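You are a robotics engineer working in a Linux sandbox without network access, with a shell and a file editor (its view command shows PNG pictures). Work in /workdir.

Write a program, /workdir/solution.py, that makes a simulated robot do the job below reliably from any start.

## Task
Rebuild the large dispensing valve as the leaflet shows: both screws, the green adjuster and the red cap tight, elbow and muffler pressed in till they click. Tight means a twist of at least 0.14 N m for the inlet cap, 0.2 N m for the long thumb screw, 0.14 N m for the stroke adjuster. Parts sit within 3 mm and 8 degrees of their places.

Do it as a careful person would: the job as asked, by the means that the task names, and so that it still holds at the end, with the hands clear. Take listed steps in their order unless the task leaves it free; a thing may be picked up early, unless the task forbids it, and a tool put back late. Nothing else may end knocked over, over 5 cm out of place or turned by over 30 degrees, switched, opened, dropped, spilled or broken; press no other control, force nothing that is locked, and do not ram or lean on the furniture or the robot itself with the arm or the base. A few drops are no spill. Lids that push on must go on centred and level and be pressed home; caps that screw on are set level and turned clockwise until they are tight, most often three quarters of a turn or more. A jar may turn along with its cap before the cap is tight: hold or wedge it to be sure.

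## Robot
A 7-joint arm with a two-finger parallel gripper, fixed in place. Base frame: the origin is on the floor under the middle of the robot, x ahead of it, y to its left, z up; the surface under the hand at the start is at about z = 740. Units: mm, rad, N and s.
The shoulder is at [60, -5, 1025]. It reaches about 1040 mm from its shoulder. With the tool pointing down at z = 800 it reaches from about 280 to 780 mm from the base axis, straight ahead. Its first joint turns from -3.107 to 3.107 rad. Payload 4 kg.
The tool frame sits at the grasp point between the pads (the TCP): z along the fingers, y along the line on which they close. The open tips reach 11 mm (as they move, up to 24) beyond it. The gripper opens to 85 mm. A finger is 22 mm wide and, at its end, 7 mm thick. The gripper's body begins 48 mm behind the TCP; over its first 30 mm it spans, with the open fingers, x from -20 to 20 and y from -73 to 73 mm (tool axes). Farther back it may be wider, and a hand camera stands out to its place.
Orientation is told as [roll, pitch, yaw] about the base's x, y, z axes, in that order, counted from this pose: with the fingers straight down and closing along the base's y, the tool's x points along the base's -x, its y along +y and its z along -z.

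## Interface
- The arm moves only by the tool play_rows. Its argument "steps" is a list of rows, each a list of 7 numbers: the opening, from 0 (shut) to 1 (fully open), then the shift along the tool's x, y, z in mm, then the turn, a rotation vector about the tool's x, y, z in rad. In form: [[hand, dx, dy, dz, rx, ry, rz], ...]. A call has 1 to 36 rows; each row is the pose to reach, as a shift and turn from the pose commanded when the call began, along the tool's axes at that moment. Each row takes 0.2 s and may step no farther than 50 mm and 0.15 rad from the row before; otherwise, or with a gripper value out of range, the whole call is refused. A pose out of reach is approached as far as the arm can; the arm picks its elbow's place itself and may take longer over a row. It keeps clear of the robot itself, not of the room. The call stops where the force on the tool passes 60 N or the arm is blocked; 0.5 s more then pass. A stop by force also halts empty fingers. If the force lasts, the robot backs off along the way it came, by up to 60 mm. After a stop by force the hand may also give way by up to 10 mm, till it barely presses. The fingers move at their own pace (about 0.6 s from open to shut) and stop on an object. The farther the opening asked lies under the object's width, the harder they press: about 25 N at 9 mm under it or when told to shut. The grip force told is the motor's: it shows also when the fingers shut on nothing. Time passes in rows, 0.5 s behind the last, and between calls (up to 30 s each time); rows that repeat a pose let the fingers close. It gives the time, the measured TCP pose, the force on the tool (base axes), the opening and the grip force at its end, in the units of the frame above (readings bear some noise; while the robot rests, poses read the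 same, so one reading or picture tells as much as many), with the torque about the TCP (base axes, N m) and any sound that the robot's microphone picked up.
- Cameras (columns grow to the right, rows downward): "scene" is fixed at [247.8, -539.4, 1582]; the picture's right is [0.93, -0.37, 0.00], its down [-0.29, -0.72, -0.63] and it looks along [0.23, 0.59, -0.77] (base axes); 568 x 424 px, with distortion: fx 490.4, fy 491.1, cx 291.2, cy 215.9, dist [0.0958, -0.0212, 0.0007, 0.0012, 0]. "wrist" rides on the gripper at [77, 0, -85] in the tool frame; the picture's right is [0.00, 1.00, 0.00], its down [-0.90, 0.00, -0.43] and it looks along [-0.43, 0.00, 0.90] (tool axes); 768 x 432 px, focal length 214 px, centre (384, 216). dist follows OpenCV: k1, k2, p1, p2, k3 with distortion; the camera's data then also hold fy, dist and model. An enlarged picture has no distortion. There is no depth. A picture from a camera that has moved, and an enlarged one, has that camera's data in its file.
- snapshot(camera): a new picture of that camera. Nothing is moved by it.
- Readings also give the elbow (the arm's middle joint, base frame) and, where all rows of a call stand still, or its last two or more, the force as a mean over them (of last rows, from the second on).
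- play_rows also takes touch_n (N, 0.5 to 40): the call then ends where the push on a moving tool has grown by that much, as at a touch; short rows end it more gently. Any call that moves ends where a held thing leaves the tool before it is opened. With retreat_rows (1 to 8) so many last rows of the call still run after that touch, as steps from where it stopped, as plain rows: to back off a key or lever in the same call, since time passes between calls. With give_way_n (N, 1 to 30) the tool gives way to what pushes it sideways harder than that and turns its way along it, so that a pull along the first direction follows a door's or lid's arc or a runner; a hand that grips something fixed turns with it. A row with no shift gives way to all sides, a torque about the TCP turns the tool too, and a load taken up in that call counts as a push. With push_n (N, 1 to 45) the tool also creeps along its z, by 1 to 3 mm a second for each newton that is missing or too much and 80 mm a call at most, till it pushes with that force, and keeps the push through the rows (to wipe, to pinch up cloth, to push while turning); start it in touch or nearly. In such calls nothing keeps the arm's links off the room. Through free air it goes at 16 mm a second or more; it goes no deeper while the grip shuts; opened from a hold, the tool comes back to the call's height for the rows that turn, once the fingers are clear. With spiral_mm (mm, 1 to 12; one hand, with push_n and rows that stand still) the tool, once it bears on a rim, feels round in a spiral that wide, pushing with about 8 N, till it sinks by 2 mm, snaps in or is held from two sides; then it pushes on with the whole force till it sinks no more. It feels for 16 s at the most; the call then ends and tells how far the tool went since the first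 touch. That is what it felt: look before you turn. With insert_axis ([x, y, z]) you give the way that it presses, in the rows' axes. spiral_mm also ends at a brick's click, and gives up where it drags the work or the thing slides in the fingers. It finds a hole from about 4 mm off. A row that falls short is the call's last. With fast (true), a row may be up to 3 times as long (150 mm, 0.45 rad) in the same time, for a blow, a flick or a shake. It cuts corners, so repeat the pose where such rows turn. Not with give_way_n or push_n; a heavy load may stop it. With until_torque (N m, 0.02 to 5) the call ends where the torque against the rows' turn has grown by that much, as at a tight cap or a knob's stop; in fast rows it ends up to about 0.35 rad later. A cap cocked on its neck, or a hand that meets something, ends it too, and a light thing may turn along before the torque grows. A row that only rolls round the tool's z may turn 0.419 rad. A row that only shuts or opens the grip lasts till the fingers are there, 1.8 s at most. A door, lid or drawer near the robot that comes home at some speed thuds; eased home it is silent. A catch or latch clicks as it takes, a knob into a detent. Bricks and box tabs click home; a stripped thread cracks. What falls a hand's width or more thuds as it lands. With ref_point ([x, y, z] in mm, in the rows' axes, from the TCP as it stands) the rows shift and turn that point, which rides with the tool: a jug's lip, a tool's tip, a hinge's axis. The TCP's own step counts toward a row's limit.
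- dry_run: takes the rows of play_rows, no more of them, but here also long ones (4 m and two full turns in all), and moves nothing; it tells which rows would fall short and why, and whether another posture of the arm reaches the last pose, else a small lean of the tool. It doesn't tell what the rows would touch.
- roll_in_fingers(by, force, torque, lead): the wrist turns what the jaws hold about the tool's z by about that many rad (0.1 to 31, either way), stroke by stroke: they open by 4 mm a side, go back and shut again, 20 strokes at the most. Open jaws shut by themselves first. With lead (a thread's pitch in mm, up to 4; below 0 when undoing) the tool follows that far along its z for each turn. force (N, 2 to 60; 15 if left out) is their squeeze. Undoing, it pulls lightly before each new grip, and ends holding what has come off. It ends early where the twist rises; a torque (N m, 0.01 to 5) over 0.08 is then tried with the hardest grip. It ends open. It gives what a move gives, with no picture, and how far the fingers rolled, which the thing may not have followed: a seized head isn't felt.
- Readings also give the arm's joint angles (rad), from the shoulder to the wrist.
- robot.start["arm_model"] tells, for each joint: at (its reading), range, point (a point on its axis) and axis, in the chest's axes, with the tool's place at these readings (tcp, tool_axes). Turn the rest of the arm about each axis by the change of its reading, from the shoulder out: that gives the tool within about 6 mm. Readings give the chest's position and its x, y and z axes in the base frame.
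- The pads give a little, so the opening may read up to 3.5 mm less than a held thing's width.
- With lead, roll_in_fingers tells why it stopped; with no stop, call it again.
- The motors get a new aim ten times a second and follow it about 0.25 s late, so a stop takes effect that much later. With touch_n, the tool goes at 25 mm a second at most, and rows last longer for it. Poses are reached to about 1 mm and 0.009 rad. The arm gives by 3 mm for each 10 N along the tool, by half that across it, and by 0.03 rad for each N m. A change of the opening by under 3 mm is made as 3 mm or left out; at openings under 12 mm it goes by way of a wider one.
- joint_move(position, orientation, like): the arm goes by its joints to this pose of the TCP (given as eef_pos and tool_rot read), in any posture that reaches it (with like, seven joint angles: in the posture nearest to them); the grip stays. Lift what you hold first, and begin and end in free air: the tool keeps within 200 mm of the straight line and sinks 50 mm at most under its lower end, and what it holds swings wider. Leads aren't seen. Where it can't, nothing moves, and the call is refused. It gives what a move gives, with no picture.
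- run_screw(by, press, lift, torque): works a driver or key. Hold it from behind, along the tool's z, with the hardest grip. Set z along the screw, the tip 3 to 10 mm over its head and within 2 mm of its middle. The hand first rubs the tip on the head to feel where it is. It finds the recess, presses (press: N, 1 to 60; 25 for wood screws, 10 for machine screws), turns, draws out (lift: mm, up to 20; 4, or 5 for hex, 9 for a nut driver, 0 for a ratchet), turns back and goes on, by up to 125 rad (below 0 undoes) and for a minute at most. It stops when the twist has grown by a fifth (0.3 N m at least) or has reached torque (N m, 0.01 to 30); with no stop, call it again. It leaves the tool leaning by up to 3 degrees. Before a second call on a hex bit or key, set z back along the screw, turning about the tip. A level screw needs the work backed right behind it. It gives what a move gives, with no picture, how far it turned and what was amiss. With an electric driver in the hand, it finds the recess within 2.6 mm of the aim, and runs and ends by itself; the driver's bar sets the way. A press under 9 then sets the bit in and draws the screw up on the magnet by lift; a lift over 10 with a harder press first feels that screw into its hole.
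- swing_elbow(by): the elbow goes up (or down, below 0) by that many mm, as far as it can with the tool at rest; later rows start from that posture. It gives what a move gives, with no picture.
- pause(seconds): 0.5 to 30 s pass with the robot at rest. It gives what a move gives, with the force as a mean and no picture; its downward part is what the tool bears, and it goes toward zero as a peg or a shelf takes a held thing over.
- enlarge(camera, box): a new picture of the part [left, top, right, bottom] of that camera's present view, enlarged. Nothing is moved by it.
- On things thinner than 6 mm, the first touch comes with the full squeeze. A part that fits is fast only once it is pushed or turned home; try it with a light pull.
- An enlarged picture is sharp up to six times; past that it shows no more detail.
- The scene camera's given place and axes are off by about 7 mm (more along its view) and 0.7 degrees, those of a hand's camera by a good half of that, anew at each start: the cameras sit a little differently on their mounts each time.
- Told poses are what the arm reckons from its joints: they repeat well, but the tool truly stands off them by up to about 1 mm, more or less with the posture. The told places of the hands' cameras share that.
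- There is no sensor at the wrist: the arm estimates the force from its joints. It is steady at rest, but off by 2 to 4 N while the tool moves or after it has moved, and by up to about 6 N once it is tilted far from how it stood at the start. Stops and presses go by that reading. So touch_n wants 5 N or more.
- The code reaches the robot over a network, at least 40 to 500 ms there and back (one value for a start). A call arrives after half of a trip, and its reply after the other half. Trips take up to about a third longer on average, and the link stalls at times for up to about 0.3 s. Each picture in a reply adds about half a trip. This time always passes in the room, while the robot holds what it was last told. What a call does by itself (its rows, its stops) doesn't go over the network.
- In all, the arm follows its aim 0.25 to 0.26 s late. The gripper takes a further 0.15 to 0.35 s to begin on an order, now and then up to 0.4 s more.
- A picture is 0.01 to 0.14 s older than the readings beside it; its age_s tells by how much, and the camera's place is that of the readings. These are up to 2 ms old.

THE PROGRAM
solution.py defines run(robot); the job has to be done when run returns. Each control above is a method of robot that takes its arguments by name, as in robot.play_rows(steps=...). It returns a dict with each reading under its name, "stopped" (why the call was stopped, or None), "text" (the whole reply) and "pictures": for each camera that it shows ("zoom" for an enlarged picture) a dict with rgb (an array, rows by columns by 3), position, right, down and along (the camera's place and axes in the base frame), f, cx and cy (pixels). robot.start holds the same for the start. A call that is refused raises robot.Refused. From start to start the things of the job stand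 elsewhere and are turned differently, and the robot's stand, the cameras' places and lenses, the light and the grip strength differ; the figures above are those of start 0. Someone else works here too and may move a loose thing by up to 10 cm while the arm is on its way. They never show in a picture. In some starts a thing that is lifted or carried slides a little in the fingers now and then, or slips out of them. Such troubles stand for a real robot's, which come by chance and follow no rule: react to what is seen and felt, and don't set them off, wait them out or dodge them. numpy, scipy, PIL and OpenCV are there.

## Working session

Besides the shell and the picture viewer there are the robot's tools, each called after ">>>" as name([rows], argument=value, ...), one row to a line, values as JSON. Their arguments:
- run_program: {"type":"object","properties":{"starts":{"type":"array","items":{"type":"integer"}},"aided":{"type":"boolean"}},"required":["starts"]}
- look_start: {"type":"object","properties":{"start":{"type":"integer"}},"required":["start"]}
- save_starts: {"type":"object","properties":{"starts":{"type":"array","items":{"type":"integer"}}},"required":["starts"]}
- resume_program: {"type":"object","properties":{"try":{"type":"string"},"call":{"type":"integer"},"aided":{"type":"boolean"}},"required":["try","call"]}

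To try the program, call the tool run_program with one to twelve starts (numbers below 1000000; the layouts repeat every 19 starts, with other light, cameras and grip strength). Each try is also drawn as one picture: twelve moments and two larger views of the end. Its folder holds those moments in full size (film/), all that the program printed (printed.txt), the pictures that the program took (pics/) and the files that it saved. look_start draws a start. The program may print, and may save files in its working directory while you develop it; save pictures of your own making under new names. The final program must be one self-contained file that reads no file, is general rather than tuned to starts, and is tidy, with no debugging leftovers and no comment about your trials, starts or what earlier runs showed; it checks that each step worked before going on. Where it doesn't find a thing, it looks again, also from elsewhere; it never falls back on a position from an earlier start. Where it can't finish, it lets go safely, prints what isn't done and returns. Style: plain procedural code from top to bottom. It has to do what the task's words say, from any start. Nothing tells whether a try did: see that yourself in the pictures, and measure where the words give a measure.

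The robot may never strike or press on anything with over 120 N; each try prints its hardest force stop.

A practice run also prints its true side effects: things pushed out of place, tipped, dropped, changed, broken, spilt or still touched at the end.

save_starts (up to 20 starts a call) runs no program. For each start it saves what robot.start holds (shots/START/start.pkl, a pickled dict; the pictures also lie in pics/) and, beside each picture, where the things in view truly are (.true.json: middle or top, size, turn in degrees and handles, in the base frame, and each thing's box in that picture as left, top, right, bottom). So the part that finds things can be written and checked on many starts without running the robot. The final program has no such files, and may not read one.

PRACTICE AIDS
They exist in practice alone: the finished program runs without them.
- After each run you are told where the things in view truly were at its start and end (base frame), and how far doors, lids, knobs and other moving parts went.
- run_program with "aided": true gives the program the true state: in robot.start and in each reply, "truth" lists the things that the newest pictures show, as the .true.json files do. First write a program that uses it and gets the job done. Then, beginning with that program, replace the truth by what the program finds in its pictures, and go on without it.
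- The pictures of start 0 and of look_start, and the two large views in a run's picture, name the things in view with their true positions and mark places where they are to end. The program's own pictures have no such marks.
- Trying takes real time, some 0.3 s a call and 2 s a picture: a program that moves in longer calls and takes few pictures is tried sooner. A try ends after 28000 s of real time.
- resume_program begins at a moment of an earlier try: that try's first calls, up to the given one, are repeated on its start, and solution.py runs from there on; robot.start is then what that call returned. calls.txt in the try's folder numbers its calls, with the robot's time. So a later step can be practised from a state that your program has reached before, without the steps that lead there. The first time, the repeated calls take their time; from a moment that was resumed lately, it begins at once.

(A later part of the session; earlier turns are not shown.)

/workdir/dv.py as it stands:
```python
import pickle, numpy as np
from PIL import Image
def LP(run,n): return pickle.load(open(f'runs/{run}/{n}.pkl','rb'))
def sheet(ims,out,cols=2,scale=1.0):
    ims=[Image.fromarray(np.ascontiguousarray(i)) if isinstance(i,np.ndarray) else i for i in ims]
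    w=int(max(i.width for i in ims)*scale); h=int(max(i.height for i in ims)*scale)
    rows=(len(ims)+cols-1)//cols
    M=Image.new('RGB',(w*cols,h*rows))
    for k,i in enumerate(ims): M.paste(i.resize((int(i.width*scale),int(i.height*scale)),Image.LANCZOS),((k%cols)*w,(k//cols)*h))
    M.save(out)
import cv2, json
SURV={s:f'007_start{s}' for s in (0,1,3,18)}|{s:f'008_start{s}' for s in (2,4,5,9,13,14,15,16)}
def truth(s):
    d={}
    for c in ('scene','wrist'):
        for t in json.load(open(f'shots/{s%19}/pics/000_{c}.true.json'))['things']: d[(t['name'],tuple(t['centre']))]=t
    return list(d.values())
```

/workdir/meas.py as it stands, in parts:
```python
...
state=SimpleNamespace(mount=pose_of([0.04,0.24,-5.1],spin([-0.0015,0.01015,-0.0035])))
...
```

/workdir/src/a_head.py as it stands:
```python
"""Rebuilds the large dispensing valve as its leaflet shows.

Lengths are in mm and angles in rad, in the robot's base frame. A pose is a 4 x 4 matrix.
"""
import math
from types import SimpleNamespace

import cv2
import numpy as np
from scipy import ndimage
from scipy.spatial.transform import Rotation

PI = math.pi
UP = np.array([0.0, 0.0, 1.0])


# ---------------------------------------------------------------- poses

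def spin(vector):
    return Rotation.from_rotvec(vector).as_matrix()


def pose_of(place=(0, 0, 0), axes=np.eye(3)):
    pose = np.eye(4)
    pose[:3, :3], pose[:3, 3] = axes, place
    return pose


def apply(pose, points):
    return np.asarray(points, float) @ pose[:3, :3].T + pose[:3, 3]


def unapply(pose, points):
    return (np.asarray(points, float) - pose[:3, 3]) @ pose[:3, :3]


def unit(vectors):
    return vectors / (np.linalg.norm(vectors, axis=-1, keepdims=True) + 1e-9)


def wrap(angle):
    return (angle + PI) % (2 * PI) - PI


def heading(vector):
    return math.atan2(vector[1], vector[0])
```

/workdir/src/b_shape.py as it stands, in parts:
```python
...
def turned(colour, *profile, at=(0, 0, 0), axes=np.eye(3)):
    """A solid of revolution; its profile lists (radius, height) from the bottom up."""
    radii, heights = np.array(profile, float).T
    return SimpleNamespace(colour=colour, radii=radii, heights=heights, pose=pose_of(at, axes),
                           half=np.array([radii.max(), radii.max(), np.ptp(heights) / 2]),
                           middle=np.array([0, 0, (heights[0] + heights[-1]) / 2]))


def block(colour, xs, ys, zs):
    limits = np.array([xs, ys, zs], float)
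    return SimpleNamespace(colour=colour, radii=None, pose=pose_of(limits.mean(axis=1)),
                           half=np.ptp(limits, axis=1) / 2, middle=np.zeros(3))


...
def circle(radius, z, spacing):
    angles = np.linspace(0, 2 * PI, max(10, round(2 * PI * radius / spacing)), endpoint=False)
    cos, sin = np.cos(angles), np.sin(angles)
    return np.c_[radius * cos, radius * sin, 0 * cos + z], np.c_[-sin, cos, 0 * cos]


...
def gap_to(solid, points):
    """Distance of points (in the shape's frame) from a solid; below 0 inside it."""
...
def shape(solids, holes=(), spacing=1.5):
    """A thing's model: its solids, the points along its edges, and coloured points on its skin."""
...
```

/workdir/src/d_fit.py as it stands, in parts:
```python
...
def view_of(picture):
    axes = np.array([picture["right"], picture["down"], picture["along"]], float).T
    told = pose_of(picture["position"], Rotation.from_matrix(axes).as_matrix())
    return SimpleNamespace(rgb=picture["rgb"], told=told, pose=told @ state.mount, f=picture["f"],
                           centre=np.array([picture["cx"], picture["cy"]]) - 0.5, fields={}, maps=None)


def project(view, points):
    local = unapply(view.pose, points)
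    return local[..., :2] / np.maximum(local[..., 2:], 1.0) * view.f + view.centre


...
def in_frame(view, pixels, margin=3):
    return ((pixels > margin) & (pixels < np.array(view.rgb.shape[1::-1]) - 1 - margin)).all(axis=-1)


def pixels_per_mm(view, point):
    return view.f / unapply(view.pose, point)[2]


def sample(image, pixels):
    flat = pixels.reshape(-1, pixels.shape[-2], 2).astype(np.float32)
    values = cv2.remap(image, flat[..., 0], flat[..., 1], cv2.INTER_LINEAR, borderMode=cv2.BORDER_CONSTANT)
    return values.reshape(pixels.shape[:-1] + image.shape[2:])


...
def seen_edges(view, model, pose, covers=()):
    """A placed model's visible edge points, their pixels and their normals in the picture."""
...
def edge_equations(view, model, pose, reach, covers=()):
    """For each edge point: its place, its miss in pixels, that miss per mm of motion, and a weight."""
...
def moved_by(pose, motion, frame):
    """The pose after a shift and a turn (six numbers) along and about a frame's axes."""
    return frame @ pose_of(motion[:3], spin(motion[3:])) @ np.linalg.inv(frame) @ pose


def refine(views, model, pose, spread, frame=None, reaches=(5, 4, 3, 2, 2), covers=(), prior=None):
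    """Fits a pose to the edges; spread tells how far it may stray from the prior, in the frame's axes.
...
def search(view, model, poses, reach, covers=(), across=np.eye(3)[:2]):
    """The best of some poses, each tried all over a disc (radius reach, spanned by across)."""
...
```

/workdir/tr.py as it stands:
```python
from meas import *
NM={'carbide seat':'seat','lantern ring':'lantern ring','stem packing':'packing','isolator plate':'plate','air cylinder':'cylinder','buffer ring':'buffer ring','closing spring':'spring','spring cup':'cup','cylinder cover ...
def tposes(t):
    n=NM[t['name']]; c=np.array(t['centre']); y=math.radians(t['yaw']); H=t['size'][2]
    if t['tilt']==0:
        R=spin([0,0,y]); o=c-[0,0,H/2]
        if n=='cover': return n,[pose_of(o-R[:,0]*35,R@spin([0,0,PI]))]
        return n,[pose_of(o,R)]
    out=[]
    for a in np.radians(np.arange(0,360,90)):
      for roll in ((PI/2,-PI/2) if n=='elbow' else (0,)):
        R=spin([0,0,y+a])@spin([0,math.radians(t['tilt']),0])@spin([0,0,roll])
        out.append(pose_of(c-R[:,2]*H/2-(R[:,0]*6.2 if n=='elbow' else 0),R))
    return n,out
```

```bash
cd /workdir && cat > src/e_arm.py <<'EOF'


# ---------------------------------------------------------------- the arm and what it may hit

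TABLE = 740.0
SHOULDER = np.array([60.0, 0.0, 1025.0])
UPPER_ARM, FOREARM, WRIST = 420.8, 314.4, 310.0
NEAREST, FARTHEST = 250.0, 727.0
FULLY_OPEN = 85.3
DOWN = np.diag([-1.0, 1.0, -1.0])


class Unfinished(Exception):
    """Raised where the job can't be taken any further."""


def tool_pose(place, yaw, tilt=0.0):
    """The fingers close along a level line; a tilt above 0 points them towards the camera's side."""
    return pose_of(place, spin(yaw * UP) @ spin([0, tilt, 0]) @ DOWN)


def yaw_of(tool):
    return heading(tool[:3, 1]) - PI / 2


def tilt_of(tool):
    return math.atan2(tool[2, 0], -tool[2, 2])


def bearing(place):
    return heading(np.asarray(place)[:2] - SHOULDER[:2])


def raised(pose, height):
    return pose_of(height * UP) @ pose


def turned_about(pose, place, angle):
    return moved_by(pose, np.r_[0, 0, 0, angle * UP], pose_of(place))


def apart(one, other):
    """The distance and the angle between two poses."""
    return (float(np.linalg.norm(one[:3, 3] - other[:3, 3])),
            float(Rotation.from_matrix(one[:3, :3].T @ other[:3, :3]).magnitude()))


def tool_now():
    return pose_of(state.reply["eef_pos"], Rotation.from_euler("xyz", state.reply["tool_rot"]).as_matrix() @ DOWN)


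def wrist_of(tool):
    return tool[:3, 3] - WRIST * tool[:3, 2] - SHOULDER


def reachable(tool):
    """Whether the arm gets there with its elbow up and its wrist's joints well inside their ranges."""
    wrist = wrist_of(tool)
    span = np.linalg.norm(wrist)
    if not NEAREST - 1 < span < FARTHEST + 1:
        return False
    across = unit(np.cross(UP, wrist))
    forearm = spin(across * math.acos((FOREARM ** 2 + span ** 2 - UPPER_ARM ** 2) / (2 * FOREARM * span))) @ wrist / span
    hinge = unit(np.cross(forearm, tool[:3, 2]))
    return bool(forearm @ tool[:3, 2] > math.cos(1.9) and hinge @ across > -0.1 and hinge @ tool[:3, 1] < 0.9
                and math.cos(yaw_of(tool) - bearing(tool[:3, 3])) < 0.9)


def within_reach(tool):
    """The pose, drawn towards the shoulder or pushed away from it as far as the arm needs."""
    wrist = wrist_of(tool)
    level = np.linalg.norm(wrist[:2])
    limits = np.sqrt(np.maximum(np.array([NEAREST, FARTHEST]) ** 2 - wrist[2] ** 2, 0))
    return pose_of(np.r_[wrist[:2] * (np.clip(level, *limits) / level - 1), 0]) @ tool


def tip_reach(width):
    """How far the fingertips reach beyond the TCP at an opening."""
    return math.sqrt(57.5 ** 2 - (width / 2 - 5.7) ** 2) - 33.0


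def fingers(width):
    half, tip = width / 2, tip_reach(width)
    return SimpleNamespace(solids=[
        block(None, (-x, x), sorted((side * half, side * (half + thick))), (tip - back, tip - front))
        for side in (-1, 1) for x, thick, back, front in ((11, 8, 20, 0), (13.5, 15, 37, 20), (20, 33, 60, 37))])


HAND_BODY = [block(None, (-20, 20), (-68, 68), (-100, -52)), block(None, (-43, 43), (-43, 43), (-140, -63)),
             block(None, (-62, -30), (-30, 30), (-115, -68)), block(None, (40, 104), (-24, 24), (-125, -66)),
             block(None, (-48, 80), (-48, 48), (-190, -135)), turned(None, (52, -370), (52, -135))]
CORNERS = np.stack(np.meshgrid(*[[-1, 1]] * 3), -1).reshape(-1, 3)


def lowest(solids, pose):
    return min(apply(pose @ solid.pose, solid.middle + CORNERS * solid.half)[:, 2].min() for solid in solids)


def obstacles(*without):
    """Points all over the things in the room, but for those named."""
    return np.vstack([state.clutter] + [apply(thing.pose, thing.model.hull[::5])
                                        for name, thing in state.things.items() if name not in without])


def room_round(solids, pose, points):
    """The least gap between placed solids and the points."""
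    local = unapply(pose, points)
    least = 60.0
    for solid in solids:
        near = local[np.abs(local - apply(solid.pose, solid.middle)).max(axis=1) < solid.half.max() + least]
        least = gap_to(solid, near).min(initial=least)
    return float(least)


def hand_room(tool, width, points):
    """The room round the hand at a pose; its body is to keep farther off than its fingers."""
    if lowest(HAND_BODY, tool) < TABLE + 6:
        return -1.0
    return min(room_round(fingers(width).solids, tool, points), room_round(HAND_BODY, tool, points) - 5)


def play(poses, **options):
    """Takes the tool through the poses, a row each; tells whether it went all the way."""
    for first in range(0, len(poses), 20):
        steps = np.linalg.inv(state.aim) @ np.array(poses[first:first + 20])
        rows = np.c_[np.full(len(steps), state.opening / FULLY_OPEN), steps[:, :3, 3],
                     Rotation.from_matrix(steps[:, :3, :3]).as_rotvec()]
        state.reply = state.robot.play_rows(steps=rows.tolist(), **options)
        state.aim = poses[first + len(steps) - 1]
        off, askew = apart(state.aim, tool_now())
        if state.reply["stopped"] or off > 6 or askew > 0.04:
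            state.aim = tool_now()
            return False
    return True


def between(one, other, share):
    turn = Rotation.from_matrix(one[:3, :3].T @ other[:3, :3]).as_rotvec()
    return pose_of(one[:3, 3] + share * (other[:3, 3] - one[:3, 3]), one[:3, :3] @ spin(share * turn))


def straight(one, other, step):
    distance, angle = apart(one, other)
    count = max(1, math.ceil(max(distance / step, angle / 0.12)))
    return [between(one, other, (k + 1) / count) for k in range(count)]


def glide(goal, step=20.0, **options):
    """Moves in a straight line, by at most that many mm a row."""
    return play(straight(state.aim, goal, step) + [goal], **options)


def arc(start, goal, height):
    """Poses that lead up to a height, round the shoulder and down to the goal, keeping the last joint in range."""
    ends = []
    for tool in (start, goal):
        radius, angle = np.linalg.norm(tool[:2, 3] - SHOULDER[:2]), bearing(tool[:3, 3])
        ends.append(np.array([radius, angle, (yaw_of(tool) - angle) % (2 * PI)]))
    ends[0][2] += 2 * PI * round((state.reply["joint angles"][6] + PI - ends[0][2]) / (2 * PI))
    leans = [pose_of(axes=spin(-yaw_of(tool) * UP) @ tool[:3, :3]) for tool in (start, goal)]
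    marks = [raised(start, rise) for rise in np.linspace(0, height - start[2, 3], 5)]
    for share in np.linspace(0, 1, 25):
        radius, angle, roll = ends[0] + share * (ends[1] - ends[0])
        place = [SHOULDER[0] + radius * math.cos(angle), radius * math.sin(angle), height]
        marks.append(pose_of(place, spin((angle + roll) * UP)) @ between(*leans, share))
    marks += [raised(goal, rise) for rise in np.linspace(height - goal[2, 3], 0, 5)]
    marks = [start] + [within_reach(mark) for mark in marks[1:-1]] + [goal]
    lengths = np.cumsum([0] + [max(np.divide(apart(a, b), (40, 0.12))) + 1e-6 for a, b in zip(marks, marks[1:])])
    places = np.interp(np.linspace(0, lengths[-1], math.ceil(lengths[-1]) + 1)[1:-1], lengths, np.arange(len(marks)))
    return [between(marks[int(place)], marks[int(place) + 1], place % 1) for place in places] + [goal]


def travel(goal):
    """Goes to a pose by the lowest arc that keeps the hand and its load clear; tells whether it got there."""
    points = obstacles(state.held)

    def room(tool):
        gap = hand_room(tool, state.reply["gripper_width"], points)
        return min(gap, room_round(state.things[state.held].model.solids, tool @ state.grip, points)) if state.held else gap

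    wanted = min(15.0, room(state.aim) - 1, room(goal) - 1)
    best, best_room = None, -np.inf
    for height in max(state.aim[2, 3], goal[2, 3]) + np.array([0, 20, 40, 60, 90, 120, 160, 210, 270]):
        poses = arc(state.aim, goal, height)
        least = min(room(tool) for tool in straight(state.aim, poses[0], 20) + poses)
        if least > best_room:
            best, best_room = poses, least
        if least >= wanted:
            break
    arrived = play(best + [goal])
    state.aim = between(state.aim, tool_now(), 0.5)
    return arrived


def set_opening(width):
    state.opening = float(np.clip(width, 0, FULLY_OPEN))
    play([state.aim])


def force_now():
    return np.array(state.reply["contact_force"])
EOF
cat > src/f_look.py <<'EOF'


# ---------------------------------------------------------------- taking pictures

def look(points, margin=10.0):
    """A picture from the hand, enlarged to hold the points and a margin (in mm) round them."""
    wide = SimpleNamespace(pose=tool_now() @ state.camera @ state.mount, f=state.focal, centre=state.frame / 2)
    pixels = project(wide, points)
    spans = np.ptp(pixels, axis=0) + 2 * margin * abs(pixels_per_mm(wide, np.mean(points, axis=0)))
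    half = np.clip(max(spans / state.frame), 1 / 6, 1) * state.frame / 2
    middle = np.clip((pixels.min(axis=0) + pixels.max(axis=0)) / 2, half, state.frame - half)
    return enlarged(middle, half)


def enlarged(middle, half):
    reply = state.robot.enlarge(camera="wrist", box=np.r_[middle - half, middle + half].tolist())
    view = view_of(reply["pictures"]["zoom"])
    view.covers = [(fingers(state.reply["gripper_width"]), tool_now())]
    return view


def viewpoint(target, yaw, slant, distance):
    """The tool's pose that shows a point from a distance, along a ray that slants from upright."""
    tool = tool_pose((0, 0, 0), yaw, 0.36 - slant)
    ray = tool[:3, :3] @ [-math.sin(0.36), 0, math.cos(0.36)]
    return pose_of(target - distance * ray - apply(tool, state.camera[:3, 3])) @ tool


def calibrate():
    """Finds the camera's true place on the hand, and the valve's, from pictures taken all round the valve."""
    valve = state.things["valve"]
    middle, sights = apply(valve.pose, [25, 0, 0]), []
    for quarters, slant, distance in ((1, 0.55, 230), (1, 0.1, 215), (2, 0.15, 230), (2, 0.6, 250),
                                      (3, 0.55, 230), (3, 0.1, 215)):
        travel(within_reach(viewpoint(middle, quarters * PI / 2, slant, distance)))
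        view = look(apply(valve.pose, valve.model.hull))
        pose = search(view, valve.model, [valve.pose], 14, view.covers)[0]
        pose, match = refine([view], valve.model, pose, (5, 5, 5, 0.015, 0.015, 0.03), covers=view.covers)
        if match > 0.3:
            sights.append((view, pose) + edge_equations(view, valve.model, pose, 2, view.covers))
    if len(sights) < 4:
        raise Unfinished("the valve can't be measured")

    def unpack(x):
        return pose_of(x[:3], spin(x[3:6])), turned_about(pose_of(x[6:9]) @ valve.pose, valve.pose[:3, 3], x[9])

    def misfit(x):
        mount, pose = unpack(x)
        misses = [x / [4, 4, 4, 0.01, 0.01, 0.01, 20, 20, 0.5, 0.1]]
        for view, seen, points, offsets, rates, weights in sights:
            seeming = view.pose @ np.linalg.inv(view.told @ mount) @ pose @ np.linalg.inv(seen)
            misses.append((((apply(seeming, points) - points) * rates).sum(axis=1) - offsets)
                          * np.sqrt(8 * weights / weights.sum()))
        return np.concatenate(misses)

    state.mount, valve.pose = unpack(optimize.least_squares(misfit, np.zeros(10), x_scale="jac").x)
    note("mount", state.mount, "valve", valve.pose, len(sights))
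EOF
sed -i 's/from scipy import ndimage/from scipy import ndimage, optimize/' src/a_head.py
```

```text
(no output)
```

```bash
cd /workdir && cat > src/h_handle.py <<'EOF'


# ---------------------------------------------------------------- picking up and setting down

def grasp_spec(width, height, x=0.0, turns=None, lean=0.0, squeeze=10.0):
    """Where a part is held, the turns that leave it in its place (None: any), and how far the hand may lean there."""
    return SimpleNamespace(width=width, point=np.array([x, 0, height]), turns=turns, lean=lean, squeeze=squeeze)


GRASPS = {
    "strainer": grasp_spec(14.3, 26), "cap": grasp_spec(28, 19), "seat": grasp_spec(21, 16),
    "lantern ring": grasp_spec(21, 13.5), "packing": grasp_spec(21, 10), "plate": grasp_spec(44, 9, turns=(0, PI)),
    "cylinder": grasp_spec(44, 30, turns=(0, PI)), "buffer ring": grasp_spec(28, 11, squeeze=3),
    "piston": grasp_spec(14, 84.5, lean=0.9), "spring": grasp_spec(19.7, 18), "cup": grasp_spec(25.2, 9),
    "cover": grasp_spec(44, 12, x=-18, turns=(0,)), "screw": grasp_spec(24.4, 112.5, lean=0.5),
    "adjuster": grasp_spec(28.2, 45, lean=0.9), "elbow": grasp_spec(25.4, 28, x=6.2, turns=(0,), lean=0.9),
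    "muffler": grasp_spec(17.1, 35, lean=0.9),
}
PAD_DEPTH = 6.0


def upright(thing):
    return thing.pose[2, 2] > 0.9


def grasp_at(thing, yaw, tilt):
    """The tool's pose that holds a thing at its grasp point, or as near over it as the table allows."""
    spec = GRASPS[thing.kind]
    tool = tool_pose((0, 0, 0), yaw, tilt)
    tool[:3, 3] = apply(thing.pose, spec.point) - (tip_reach(spec.width) - PAD_DEPTH) * tool[:3, 2]
    return raised(tool, max(0.0, TABLE + 2 - lowest(fingers(spec.width).solids, tool)))


def closing_yaws(thing):
    """The yaws at which the fingers can close on a thing."""
    if thing.kind == "elbow":
        line_ = thing.pose[:3, 0]
    elif GRASPS[thing.kind].turns:
        line_ = thing.pose[:3, 1]
    elif abs(thing.pose[2, 2]) < 0.9:
        line_ = np.cross(thing.pose[:3, 2], UP)
    else:
        return PI / 2 + np.arange(20) * PI / 10
    return heading(line_) + np.array([-PI / 2, PI / 2])


def open_width(thing, tool, points):
    """The widest handy opening for a grasp, and the room that it leaves."""
    width = GRASPS[thing.kind].width
    for spare in (24, 16, 10):
        room = min(hand_room(raised(tool, rise), width + spare, points) for rise in (0, 25, 55))
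        if room > 5:
            break
    return width + spare, room


def grasps(name):
    """The ways to take a thing, each with a cost for leaning and for lack of room."""
    thing, points, found = state.things[name], obstacles(name), []
    points = points[np.linalg.norm(points[:, :2] - thing.pose[:2, 3], axis=1) < 380]
    for yaw in closing_yaws(thing):
        plain = upright(thing) and not GRASPS[thing.kind].turns
        for tilt in (0, 0.2, -0.2, 0.35, -0.35, 0.5, -0.5, 0.65, -0.65, 0.8, -0.8):
            tool = grasp_at(thing, yaw, tilt)
            if reachable(tool) and reachable(raised(tool, 55)) and not (upright(thing) and abs(tilt) > 0.7):
                opening, room = open_width(thing, tool, points)
                if room > 1:
                    cost = abs(tilt) + 3 / room + 0.1 * abs(wrap(yaw - yaw_of(state.aim)))
                    found.append(SimpleNamespace(tool=tool, opening=opening, cost=cost,
                                                 grip=np.linalg.inv(tool) @ thing.pose))
                    if plain:
                        break
    return sorted(found, key=lambda grasp: grasp.cost)


def release_pose(name, grip, goal, mouth):
    """The tool's pose that brings a held thing to its goal, or as near as the fingers may come to the mouth."""
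    tool = goal @ np.linalg.inv(grip)
    return raised(tool, max(0.0, mouth + 2.5 - lowest(fingers(GRASPS[state.things[name].kind].width).solids, tool)))


def socket(host, x, seat, mouth, entry=None, turn=0.0, turns=None):
    """A place on a host: x along it; the heights in its frame of the seated foot, the rim and the way in."""
    return SimpleNamespace(host=host, pose=pose_of((x, 0, seat), spin(turn * UP)), mouth=mouth,
                           entry=mouth if entry is None else entry, turns=turns)


def plan_insertion(name, options, place, lean):
    """The cheapest pair of a grasp and a pose of the hand that puts a thing into a socket, or None."""
    host, points, plans = state.things[place.host], obstacles(name), []
    width, base = GRASPS[state.things[name].kind].width, host.pose[2, 3]
    for grasp in options:
        goal = host.pose @ place.pose
        tool = goal @ np.linalg.inv(grasp.grip)
        if abs(tilt_of(tool)) > lean + 0.05 or abs(tool[2, 1]) > 0.1:
            continue
        for turn in place.turns or PI / 2 + np.arange(8) * PI / 4 - yaw_of(tool):
            turned_goal = turned_about(goal, goal[:3, 3], turn)
            low = release_pose(name, grasp.grip, turned_goal, base + place.mouth)
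            high = raised(turned_goal, place.entry + HOVER - place.pose[2, 3]) @ np.linalg.inv(grasp.grip)
            if reachable(low) and reachable(high):
                cost = grasp.cost + 2 * abs(tilt_of(low)) + 0.2 * abs(wrap(yaw_of(low) - PI / 2))
                plans.append(SimpleNamespace(grasp=grasp, cost=cost, low=low, high=high, place=place,
                                             spot=np.linalg.inv(host.pose) @ turned_goal))
    for plan in sorted(plans, key=lambda plan: plan.cost):
        if min(hand_room(tool, width + 8, points) for tool in (plan.low, plan.high)) > 1.5:
            return plan
    return None


HOVER = 14.0


def refit(view, thing, reach):
    """Fits a resting thing to a picture near where it is thought to be; tells whether it is there."""
    level = abs(thing.pose[2, 2]) > 0.9 and not (thing.kind in GRASPS and GRASPS[thing.kind].turns)
    poses = [turned_about(thing.pose, apply(thing.pose, thing.model.hull.mean(axis=0)), turn)
             for turn in ([0] if level else np.linspace(-0.12, 0.12, 5))]
    pose, score = search(view, thing.model, poses, reach, view.covers)
    pose, match = refine([view], thing.model, pose, (3, 3, 0.05, 0.002, 0.002, 0.002 if level else 0.1),
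                         covers=view.covers)
    shot(view, "refit " + thing.kind, (thing.model, pose))
    note("refit", thing.kind, "score", score, "match", match, "moved", pose[:3, 3] - thing.pose[:3, 3])
    if match > 0.33:
        thing.pose = pose
    return match > 0.33


def pick(name, grasp):
    """Looks at a thing from over it, takes it and lifts it; tells whether it is in the hand."""
    thing = state.things[name]
    spec = GRASPS[thing.kind]
    state.opening = grasp.opening
    top = apply(thing.pose, thing.model.hull)[:, 2].max()
    hover = within_reach(raised(grasp.tool, top + 35 - lowest(fingers(spec.width).solids, grasp.tool)))
    if not travel(hover) or not refit(look(apply(thing.pose, thing.model.hull), 18), thing, 12):
        return False
    yaw = min(closing_yaws(thing), key=lambda yaw: abs(wrap(yaw - yaw_of(grasp.tool))))
    tool = grasp_at(thing, yaw, tilt_of(grasp.tool))
    play(straight(state.aim, raised(tool, top + 15 - lowest(fingers(spec.width).solids, tool)), 15))
    if not glide(tool, 5, touch_n=12):
        note("stopped on the way down", state.reply["text"])
        glide(hover)
        return False
    note("at grasp", tool_now()[:3, 3] - tool[:3, 3], force_now())
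    set_opening(spec.width - spec.squeeze)
    note("closed", name, state.reply["gripper_width"], state.reply["finger_force"], force_now())
    state.held, state.grip = name, np.linalg.inv(tool_now()) @ thing.pose
    state.grip[:3, 3] -= [0, apply(state.grip, spec.point)[1], 0]
    glide(raised(state.aim, 55 if thing.kind == "screw" else 30), 15)
    return still_held()


def still_held():
    spec = GRASPS[state.things[state.held].kind]
    note("held?", state.reply["gripper_width"], state.reply["finger_force"], force_now())
    if -4 < state.reply["gripper_width"] - spec.width < 2.5:
        return True
    state.held = None
    return False


def let_go(pose):
    thing = state.things[state.held]
    thing.pose, state.held = pose, None
    set_opening(GRASPS[thing.kind].width + 8)
    top = apply(pose, thing.model.hull)[:, 2].max()
    glide(raised(state.aim, max(10.0, top + 15 - lowest(fingers(0).solids, state.aim))), 15)


def measure_grip(view):
    """Fits the held thing to a picture."""
    thing, tool = state.things[state.held], tool_now()
    frame = pose_of(apply(tool @ state.grip, GRASPS[thing.kind].point), tool[:3, :3])
    pose, match = refine([view], thing.model, tool @ state.grip, (1.0, 0.3, 0.5, 0.005, 0.03, 0.005), frame,
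                         (10, 7, 5, 3, 2), view.covers)
    grip = np.linalg.inv(tool) @ pose
    note("grip", thing.kind, "match", match, "change", grip[:3, 3] - state.grip[:3, 3],
         Rotation.from_matrix(grip[:3, :3] @ state.grip[:3, :3].T).as_rotvec())
    state.grip = grip


def insert(name, plan, push=10.0):
    """Carries the held thing over its socket, aims by a picture of both and lowers it."""
    thing, place = state.things[name], plan.place
    host = state.things[place.host]

    def over(host_pose):
        return raised(host_pose @ plan.spot, place.entry + HOVER - place.pose[2, 3]) @ np.linalg.inv(state.grip)

    if not travel(over(host.pose)) or not still_held():
        return False
    mouth = apply(host.pose, [place.pose[0, 3], 0, place.mouth])
    view = look(np.vstack([apply(tool_now() @ state.grip, thing.model.hull), mouth + 20 * CORNERS * [1, 1, 0]]), 12)
    measure_grip(view)
    covers = view.covers + [(thing.model, tool_now() @ state.grip)]
    covers += [(other.model, other.pose) for key, other in state.things.items() if key in state.done and key != place.host]
    host_pose, match = refine([view], host.model, host.pose, (0.5, 0.5, 0.05, 0.001, 0.001, 0.002), covers=covers)
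    note("host", place.host, match, host_pose[:3, 3] - host.pose[:3, 3])
    shot(view, "insert " + name, (thing.model, tool_now() @ state.grip), (host.model, host_pose))
    goal = host_pose @ plan.spot
    low = release_pose(name, state.grip, goal, host_pose[2, 3] + place.mouth)
    glide(raised(over(host_pose), 4 - HOVER), 5)
    note("aim error", tool_now()[:3, 3] - state.aim[:3, 3], force_now())
    reached = glide(low, 2.5, touch_n=push)
    foot = unapply(host_pose, (tool_now() @ state.grip)[:3, 3])
    note("lowered", name, reached, state.reply["stopped"], "foot", foot, "short", tool_now()[:3, 3] - low[:3, 3], force_now(),
         state.reply["text"][-200:] if "ound" in state.reply["text"] else "")
    return True
EOF
cat > src/i_job.py <<'EOF'


# ---------------------------------------------------------------- the job

def bring(name, place):
    """Takes a thing from where it is and lowers it into its socket; the hand still holds it."""
    spec = GRASPS[state.things[name].kind]
    place.turns = spec.turns
    plan = plan_insertion(name, grasps(name), place, spec.lean)
    if plan is None:
        raise Unfinished("no plan for " + name)
    note("plan", name, "pick", yaw_of(plan.grasp.tool), tilt_of(plan.grasp.tool), "put", yaw_of(plan.low), tilt_of(plan.low))
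    if not pick(name, plan.grasp) or not insert(name, plan):
        raise Unfinished("failed " + name)
    return plan


def seat_part(name, place):
    plan = bring(name, place)
    let_go(state.things[place.host].pose @ plan.spot)
    state.done.append(name)
    peek(name)


def screw_in(name, place, torque, lead):
    plan = bring(name, place)
    for _ in range(4):
        state.reply = state.robot.roll_in_fingers(by=31, force=15, torque=torque, lead=lead)
        note(state.reply["text"])
        break
    state.aim = tool_now()
    let_go(state.things[place.host].pose @ plan.spot)
    state.done.append(name)
    peek(name)


def begin(robot):
    picture = robot.start["pictures"]["wrist"]
    state.robot, state.reply = robot, robot.start
    state.aim, state.opening, state.mount = tool_now(), FULLY_OPEN, np.eye(4)
    state.camera = np.linalg.inv(state.aim) @ view_of(picture).told
    state.focal, state.frame = picture["f"], np.array(picture["rgb"].shape[1::-1], float)
    state.things, state.done, state.clutter, state.held, state.grip = {}, [], np.zeros((0, 3)), None, None


def run(robot):
    begin(robot)
    seed_from_truth()
    calibrate()
    checkpoint()
    seat_part("strainer", socket("valve", INLET_X, -8, 17.6))
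    screw_in("cap", socket("valve", INLET_X, 5, 0, 21), 0.2, 1.5)
    seat_part("seat", socket("valve", 0, -33, 0))
    seat_part("lantern ring", socket("valve", 0, -15, 0))
    seat_part("packing", socket("valve", 0, -3, 0))
    seat_part("plate", socket("valve", 0, 0, 0, 22))
    seat_part("cylinder", socket("plate", 0, 12, 12, 22))
    seat_part("buffer ring", socket("cylinder", 0, 14, 46))
    checkpoint()
EOF
cat > src/z_dev.py <<'EOF'


# ---- dev only
import pickle, os, time, json
NM = {'carbide seat':'seat','lantern ring':'lantern ring','stem packing':'packing','isolator plate':'plate','air cylinder':'cylinder','buffer ring':'buffer ring','closing spring':'spring','spring cup':'cup','cylinder cover':'cover','inlet strainer':'strainer','needle piston':'piston','inlet cap':'cap','long thumb screw':'screw','stroke adjuster':'adjuster','air elbow':'elbow','exhaust muffler':'muffler'}
def _fmt(a):
    if isinstance(a, np.ndarray):
        if a.shape == (4, 4):
            return '<%s %s>' % (np.round(a[:3, 3], 2).tolist(), np.round(Rotation.from_matrix(a[:3, :3]).as_rotvec(), 4).tolist())
        return str(np.round(a, 3 if np.abs(a).max(initial=0) < 0.2 else 2).tolist())
    if isinstance(a, (float, np.floating)): return '%.2f' % a
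    return str(a)
def note(*args):
    print('[%5.0f]' % state.reply['time_s'], *map(_fmt, args), flush=True)
_shots = [0]
def shot(view, name, *placed):
    im = view.rgb.copy()
    for (model, pose), col in zip(placed, [(255, 0, 255), (0, 255, 0), (0, 255, 255), (255, 128, 0)] * 9):
        px = seen_edges(view, model, pose, getattr(view, 'covers', ()))[1]
        for u, v in px: cv2.circle(im, (int(round(u * 16)), int(round(v * 16))), 14, col, -1, cv2.LINE_AA, 4)
    _shots[0] += 1
    tag = 'o%03d_%s' % (_shots[0], name.replace(' ', '_'))
    cv2.imwrite(tag + '.jpg', im[..., ::-1])
    pickle.dump(dict(rgb=view.rgb, pose=view.pose, told=view.told, f=view.f, centre=view.centre, tool=tool_now(), width=state.reply['gripper_width'],
                     placed=[p for _, p in placed]), open(tag + '.pkl', 'wb'))
def checkpoint():
    d = {k: v for k, v in vars(state).items() if k not in ('robot', 'reply', 'things')}
    d['things'] = {k: {a: b for a, b in vars(t).items() if a != 'model'} for k, t in state.things.items()}
    pickle.dump(d, open('ck_%05d.pkl' % round(state.reply['time_s']), 'wb'))
def restore(path):
    d = pickle.load(open(path, 'rb'))
    vars(state).update(d)
    state.things = {k: SimpleNamespace(model=MODELS[t['kind']], **t) for k, t in d['things'].items()}
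def peek(name):
    t = state.things[name]
    view = look(apply(t.pose, t.model.hull), 25)
    shot(view, 'peek ' + name, (t.model, t.pose))
def seed_from_truth():
    for name, (kind, pose) in pickle.load(open('/workdir/seeds.pkl', 'rb'))[SEED].items():
        state.things[name] = SimpleNamespace(kind=kind, model=MODELS[kind], pose=pose)
SEED = 0
EOF
cat >> src/a_head.py <<'EOF'
EOF
sed -i 's/^UP = np.array(\[0.0, 0.0, 1.0\])/UP = np.array([0.0, 0.0, 1.0])\nstate = SimpleNamespace()/' src/a_head.py
cat > mk.sh <<'EOF'
#!/bin/bash
cd /workdir && cat src/[a-i]_*.py src/z_dev.py $@ > solution.py && python3 -c "import solution"
EOF
chmod +x mk.sh
cat > seeds.py <<'EOF'
from tr import *
out={}
for s in (0,):
    d={}
    views=[view_of(LP(SURV[s],'s%d'%k)['pic']) for k in range(9)]
    T=truth(s)+[dict(name='exhaust muffler',centre=[672,187,749],yaw=0,tilt=90,size=[17,17,47])]
    for t in T:
        n,ps=tposes(t); M=MODELS[n]
        if n=='muffler':
            ps=[]
            for a in np.radians(np.arange(0,360,10)):
                R=spin([0,0,a])@spin([0,PI/2,0]); ps.append(pose_of(np.array(t['centre'])-R[:,2]*23.5,R))
        if len(ps)>1:
            vs=[v for v in views if in_frame(v,project(v,apply(ps[0],M.hull))).all()]
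            def sc(p):
                q,s_=search(vs[0],M,[p],6)
                if n=='muffler':
                    g=sample(vs[0].rgb,project(vs[0],apply(q,[[0,0,35],[0,0,15]]))).astype(float).sum(1); s_+=0.3*(g[0]>g[1])
                return s_
            ps=[max(ps,key=sc)]
        key=n if n!='screw' else ('screw 1' if 'screw 1' not in d else 'screw 2')
        p=ps[0]
        if n=='piston': p[2,3]=754.6
        if n=='elbow': p[2,3]=746.5
        if t['tilt']==0: p[2,3]=744 if n=='screw' else 740
        if n=='adjuster': p[2,3]=744
        d[key]=(n,p); print(key,np.round(p[:3,3],1),np.round(p[:3,2],2))
    d['valve']=('valve',pose_of([518,-20,812],spin([0,0,PI/2])))
    d['tall rack']=('tall rack',pose_of([618,-250,740],spin([0,0,PI/2])))
    d['low rack']=('low rack',pose_of([618,248,740],spin([0,0,PI/2])))
    out[s]=d
pickle.dump(out,open('seeds.pkl','wb'))
EOF
python3 seeds.py && ./mk.sh
```

```text
seat [512. 265. 740.] [ 0. -0.  1.]
lantern ring [ 531. -117.  740.] [ 0. -0.  1.]
packing [322.  54. 740.] [0. 0. 1.]
plate [641. -68. 740.] [ 0. -0.  1.]
cylinder [ 353. -213.  740.] [0. 0. 1.]
buffer ring [447. 218. 740.] [0. 0. 1.]
spring [662.  16. 740.] [ 0. -0.  1.]
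cup [409.  49. 740.] [ 0. -0.  1.]
cover [ 489.7 -273.2  740. ] [0. 0. 1.]
strainer [412. -65. 740.] [0. 0. 1.]
piston [ 360.2 -141.4  754.6] [-0.26  0.97  0.  ]
cap [674.  77. 740.] [0. 0. 1.]
screw 1 [ 618. -188.  744.] [ 0. -0.  1.]
screw 2 [ 618. -312.  744.] [ 0. -0.  1.]
adjuster [369.  210.4 744. ] [-0.73  0.64  0.24]
elbow [433.5 110.2 746.5] [-0.95 -0.33  0.  ]
muffler [692.4 198.8 749. ] [-0.87 -0.5   0.  ]
```

>>> run_program(starts=[0])

```text
start 0: the program ran to its end; ended at 259 s after 122 calls; force stops 0; side effects: none; picture: runs/010_start0/film.png
truly, at the start (base frame, mm): carbide seat middle [512.0, 265.0, 749.0], turned -171.0 degrees; lantern ring middle [531.0, -117.0, 747.0], turned -157.0 degrees; stem packing middle [322.0, 54.0, 746.0], turned 122.0 degrees; isolator plate middle [641.0, -68.0, 746.0], turned -3.0 degrees; air cylinder middle [353.0, -213.0, 767.0], turned 40.0 degrees; buffer ring middle [447.0, 218.0, 746.0], turned 150.0 degrees; closing spring middle [662.0, 16.0, 753.0], turned -165.0 degrees; spring cup middle [409.0, 49.0, 745.0], turned -129.0 degrees; cylinder cover middle [476.0, -241.0, 755.0], turned 113.0 degrees; inlet strainer middle [412.0, -65.0, 754.0], turned 67.0 degrees; needle piston middle [348.0, -96.0, 754.0], turned -165.0 degrees; inlet cap middle [674.0, 77.0, 755.0], turned 119.0 degrees; long thumb screw middle [618.0, -188.0, 803.0], turned -90.0 degrees; long thumb screw middle [618.0, -312.0, 803.0], turned -90.0 degrees; stroke adjuster middle [350.0, 227.0, 751.0], turned -41.0 degrees; air elbow middle [414.0, 110.0, 746.0], turned 109.0 degrees
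truly, at the end (base frame, mm): isolator plate middle [518.0, -20.0, 818.0], turned -90.0 degrees; air cylinder middle [518.0, -20.0, 851.0], turned 90.0 degrees; buffer ring middle [519.0, -20.0, 838.0], turned 145.0 degrees; closing spring middle [662.0, 16.0, 753.0], turned -165.0 degrees; spring cup middle [409.0, 49.0, 745.0], turned -129.0 degrees; cylinder cover middle [476.0, -241.0, 755.0], turned 113.0 degrees; needle piston middle [348.0, -96.0, 754.0], turned -165.0 degrees; inlet cap middle [518.0, 62.0, 832.0], turned 12.0 degrees; long thumb screw middle [618.0, -188.0, 803.0], turned -90.0 degrees; long thumb screw middle [618.0, -312.0, 803.0], turned -90.0 degrees; stroke adjuster middle [350.0, 227.0, 751.0], turned -41.0 degrees; air elbow middle [414.0, 110.0, 746.0], turned 109.0 degrees; leaflet middle [845.0, 56.0, 873.0], turned -93.0 degrees
1, -0.12, -3.88] short [0.12, 0.14, 0.41] [-0.2, 0.3, -0.9] 
[  180] plan packing pick 1.57 0.00 put 1.57 0.00
[  183] refit packing score 0.71 match 0.71 moved [-0.48, 1.36, 0.01]
[  187] at grasp [-0.32, -0.26, 0.09] [0.2, 1.1, -1.9]
[  188] closed packing 20.80 22.00 [0.3, 1.3, -2.0]
[  190] held? 20.80 22.00 [-0.1, 0.1, -0.4]
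[  192] held? 20.80 23.00 [0.4, 0.3, -0.2]
[  192] grip packing match 0.71 change [-0.19, -0.11, -0.33] [0.0, -0.007, 0.0]
[  192] host valve 0.51 [-0.046, -0.082, -0.01]
[  194] aim error [-0.29, 0.74, -0.04] [-1.3, 0.3, -1.6]
[  195] lowered packing True None foot [-0.02, 0.74, -1.34] short [-0.69, 0.04, -0.06] [-0.1, -0.5, -1.4] 
[  198] plan plate pick -3.19 0.00 put -4.71 0.00
[  203] refit plate score 0.72 match 0.73 moved [-0.12, -0.41, 0.0]
[  206] at grasp [0.12, 0.91, -0.04] [0.3, -0.8, -0.7]
[  207] closed plate 44.00 23.60 [0.3, -1.4, -0.5]
[  208] held? 44.00 23.20 [-0.2, -1.6, -1.2]
[  212] held? 44.00 23.10 [0.4, -1.1, -1.6]
[  212] grip plate match 0.52 change [-1.34, 0.15, -0.64] [0.0, -0.003, -0.003]
[  212] host valve 0.40 [-0.04, 0.42, 0.0]
[  214] aim error [-0.67, -0.2, -0.05] [0.0, -0.5, -1.3]
[  217] lowered plate True None foot [0.24, 0.39, 0.36] short [-0.37, 0.1, 0.29] [1.2, -0.7, -1.6] 
[  220] plan cylinder pick 0.70 0.00 put -4.71 0.00
[  223] refit cylinder score 0.62 match 0.74 moved [1.01, 0.69, 0.01]
[  228] at grasp [-0.2, 0.33, -0.55] [-1.4, -0.5, -1.0]
[  229] closed cylinder 44.00 24.40 [0.5, -0.2, 0.2]
[  230] held? 44.00 24.80 [-0.3, -0.9, -4.4]
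[  234] held? 44.00 25.30 [0.9, -0.6, -4.9]
[  234] grip cylinder match 0.74 change [0.36, -0.07, -0.24] [0.0, 0.001, 0.004]
[  234] host plate 0.57 [-0.045, -0.056, -0.0]
[  235] aim error [0.26, -0.06, -0.53] [-0.8, -0.1, -5.0]
[  237] lowered cylinder True None foot [0.07, 0.03, 11.47] short [0.16, 0.04, -0.53] [0.1, 0.1, -4.5] 
[  240] plan buffer ring pick 1.57 0.00 put 1.57 0.00
[  243] refit buffer ring score 0.67 match 0.47 moved [0.51, 1.63, 0.0]
[  247] at grasp [-0.51, -0.13, -0.0] [0.8, -1.7, -1.1]
[  248] closed buffer ring 28.10 18.70 [0.8, -1.7, -1.2]
[  249] held? 28.10 18.50 [-0.5, -0.6, 0.5]
[  252] held? 28.10 18.90 [-1.0, 0.9, -1.9]
[  252] grip buffer ring match 0.65 change [0.49, 0.12, -1.29] [0.001, -0.008, 0.0]
[  252] host cylinder 0.55 [-0.009, -0.098, -0.001]
[  254] aim error [0.09, -0.11, 0.42] [0.8, -1.2, -0.9]
[  256] lowered buffer ring True None foot [-0.47, -0.49, 44.92] short [0.39, -0.41, 0.21] [-1.3, -1.3, -1.3]
```

```bash
cd /workdir; head -70 runs/010_start0/printed.txt | cut -c1-900; ls runs/010_start0
```

```text
[   21] mount <[0.69, 0.75, -3.26] [0.0004, 0.0067, 0.0007]> valve <[518.21, -19.0, 813.18] [0.0, 0.0, 1.5719]> 6
[   21] plan strainer pick -1.57 0.00 put -4.71 0.00
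[   24] refit strainer score 0.62 match 0.64 moved [0.49, -0.62, 0.0]
[   27] at grasp [-0.39, -0.08, -0.18] [1.0, 0.0, -0.7]
[   28] closed strainer 14.00 20.20 [1.1, -0.1, -0.5]
[   29] held? 14.00 19.70 [2.0, 0.6, -1.2]
[   37] held? 14.00 20.10 [0.1, -0.4, -0.6]
[   37] grip strainer match 0.68 change [-0.88, -0.05, 0.24] [0.0, 0.014, 0.0]
[   37] host valve 0.53 [0.08, -0.23, -0.0]
[   39] aim error [0.5, -0.15, 0.39] [0.0, -1.2, -2.0]
[   41] lowered strainer True None foot [82.96, 0.23, 0.39] short [-0.1, 0.05, 0.34] [1.3, 0.9, -0.2] 
[   44] plan cap pick 1.57 0.00 put 1.57 0.00
[   46] refit cap score 0.65 match 0.74 moved [-0.16, 0.93, 0.01]
[   50] at grasp [-0.23, -0.13, -0.5] [-0.6, 0.4, -0.7]
[   52] closed cap 27.50 22.10 [-0.6, 0.3, -0.7]
[   53] held? 27.50 22.10 [-0.2, -1.5, -2.2]
[   55] held? 27.50 22.20 [0.2, -1.2, -0.4]
[   55] grip cap match 0.74 change [-0.22, 0.06, -0.25] [0.0, -0.002, -0.0]
[   55] host valve 0.58 [0.08, -0.3, -0.0]
[   57] aim error [-0.82, -0.43, -0.42] [0.2, -0.3, -1.7]
[   60] lowered cap True None foot [83.05, 0.21, 7.69] short [-0.22, -0.03, 2.68] [-1.6, -1.2, 4.3] 
[  120] time_s: 120.5
eef_pos: [518.1, 62.2, 854.9]
tool_rot: [0.009, 0.005, -0.354]
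contact_force: [1.3, -1.4, 0.6]
mean force: [1.34, -1.32, -0.28]
ft_torque: [0.18, 0.33, -0.14]
gripper_width: 42.1
finger_force: 0.2
joint angles: [0.688, 0.719, 0.899, 1.756, -0.672, 1.004, -3.021]
elbow: [282.0, 172.0, 1338.1]
chest position: [-0.0, -0.2, 1024.9]
chest axes: [[1.0, 0.0, 0.0], [0.0, 1.0, 0.0], [0.0, 0.0, 1.0]]
fingers rolled: 14.486
strokes: 6
[  123] plan seat pick -0.31 0.00 put 1.57 0.00
[  137] refit seat score 0.61 match 0.68 moved [1.1, 0.42, 0.0]
[  141] at grasp [-0.2, 0.29, -0.2] [1.5, -0.1, -0.9]
[  142] closed seat 20.80 22.50 [1.4, -0.3, -0.4]
[  143] held? 20.80 22.50 [1.3, -0.6, -1.9]
[  155] held? 20.80 23.00 [-0.9, 0.5, 0.6]
[  155] grip seat match 0.61 change [-0.41, -0.08, -0.18] [-0.002, -0.003, -0.0]
[  155] host valve 0.48 [-0.144, -0.139, -0.008]
[  157] aim error [0.48, 0.2, 0.4] [-0.3, 1.9, -2.5]
[  159] lowered seat True None foot [0.4, -0.17, -7.29] short [0.18, 0.3, 0.03] [-0.6, 0.7, -1.0] 
[  161] plan lantern ring pick 1.57 0.00 put 1.57 0.00
[  165] refit lantern ring score 0.60 match 0.64 moved [-0.03, 1.85, 0.0]
[  169] at grasp [-0.07, 0.35, -0.3] [-0.1, -0.9, -0.1]
[  170] closed lantern ring 20.80 22.00 [-0.4, -0.5, 0.1]
[  171] held? 20.80 22.10 [-0.7, -0.2, -1.2]
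[  173] held? 20.80 22.20 [-0.4, -0.9, -1.7]
[  173] grip lantern ring match 0.62 change [0.24, -0.02, -0.49] [0.0, -0.006, 0.0]
[  173] host valve 0.48 [-0.08, -0.21, -0.01]
[  175] aim error [0.12, -0.06, 0.53] [0.8, -0.7, -1.7]
[  177] lowered lantern ring True None foot [0.31, -0.12, -3.88] short [0.12, 0.14, 0.41] [-0.2, 0.3, -0.9] 
[  180] plan packing pick 1.57 0.00 put 1.57 0.00
[  183] refit packing score 0.71 match 0.71 moved [-0.48, 1.36, 0.01]
[  187] at grasp [-0.32, -0.26, 0.09] [0.2, 1.1, -1.9]
[  188] closed packing 20.80 22.00 [0.3, 1.3, -2.0]
[  190] held? 20.80 22.00 [-0.1, 0.1, -0.4]
[  192] held? 20.80 23.00 [0.4, 0.3, -0.2]
[  192] grip packing match 0.71 change [-0.19, -0.11, -0.33] [0.0, -0.007, 0.0]
[  192] host valve 0.51 [-0.046, -0.082, -0.01]
[  194] aim error [-0.29, 0.74, -0.04] [-1.3, 0.3, -1.6]
[  195] lowered packing True None foot [-0.02, 0.74, -1.34] short [-0.69, 0.04, -0.06] [-0.1, -0.5, -1.4] 
[  198] plan plate pick -3.19 0.00 put -4.71 0.00
[  203] refit plate score 0.72 match 0.73 moved [-0.12, -0.41, 0.0]
[  206] at grasp [0.12, 0.91, -0.04] [0.3, -0.8, -0.7]
[  207] closed plate 44.00 23.60 [0.3, -1.4, -0.5]
[  208] held? 44.00 23.20 [-0.2, -1.6, -1.2]
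calls.txt
ck_00021.pkl
ck_00258.pkl
film
film.png
o001_refit_strainer.jpg
o001_refit_strainer.pkl
o002_insert_strainer.jpg
o002_insert_strainer.pkl
o003_peek_strainer.jpg
o003_peek_strainer.pkl
o004_refit_cap.jpg
o004_refit_cap.pkl
o005_insert_cap.jpg
o005_insert_cap.pkl
o006_peek_cap.jpg
o006_peek_cap.pkl
o007_refit_seat.jpg
o007_refit_seat.pkl
o008_insert_seat.jpg
o008_insert_seat.pkl
o009_peek_seat.jpg
o009_peek_seat.pkl
o010_refit_lantern_ring.jpg
o010_refit_lantern_ring.pkl
o011_insert_lantern_ring.jpg
o011_insert_lantern_ring.pkl
o012_peek_lantern_ring.jpg
o012_peek_lantern_ring.pkl
o013_refit_packing.jpg
o013_refit_packing.pkl
o014_insert_packing.jpg
o014_insert_packing.pkl
o015_peek_packing.jpg
o015_peek_packing.pkl
o016_refit_plate.jpg
o016_refit_plate.pkl
o017_insert_plate.jpg
o017_insert_plate.pkl
o018_peek_plate.jpg
o018_peek_plate.pkl
o019_refit_cylinder.jpg
o019_refit_cylinder.pkl
o020_insert_cylinder.jpg
o020_insert_cylinder.pkl
o021_peek_cylinder.jpg
o021_peek_cylinder.pkl
o022_refit_buffer_ring.jpg
o022_refit_buffer_ring.pkl
o023_insert_buffer_ring.jpg
o023_insert_buffer_ring.pkl
o024_peek_buffer_ring.jpg
o024_peek_buffer_ring.pkl
pics
printed.txt
solution.py
```

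View /workdir/runs/010_start0/film.png

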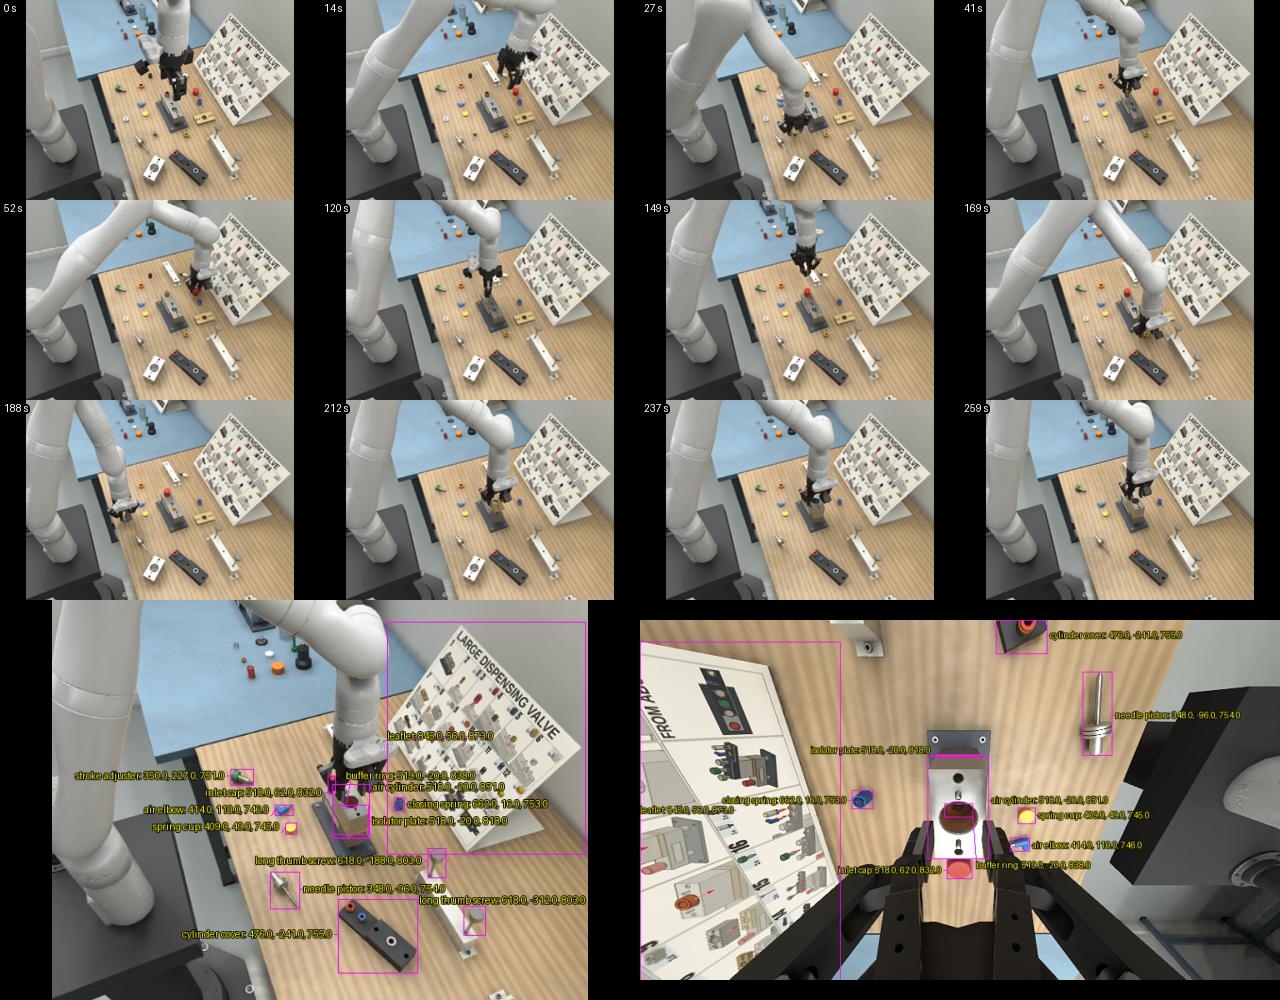

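```bash
cd /workdir && cat > ov.py <<'EOF'
import sys,glob
from dv import *
run=sys.argv[1]; pats=sys.argv[2:]
fs=sorted({f for p in pats for f in glob.glob(f'runs/{run}/o*{p}*.jpg')})
from PIL import ImageDraw
ims=[]
for f in fs[:20]:
    i=Image.open(f).convert('RGB'); ImageDraw.Draw(i).text((4,4),f.split('/')[-1][:-4],fill=(255,255,0),font_size=26,stroke_width=2,stroke_fill=(0,0,0)); ims.append(i)
cols=1 if len(ims)==1 else 2 if len(ims)<=4 else 3 if len(ims)<=12 else 4
sheet(ims,'v/o.png',cols,{1:1.3,2:0.85,3:0.6,4:0.45}[cols])
EOF
python3 ov.py 010_start0 insert peek
```

```text
(no output)
```

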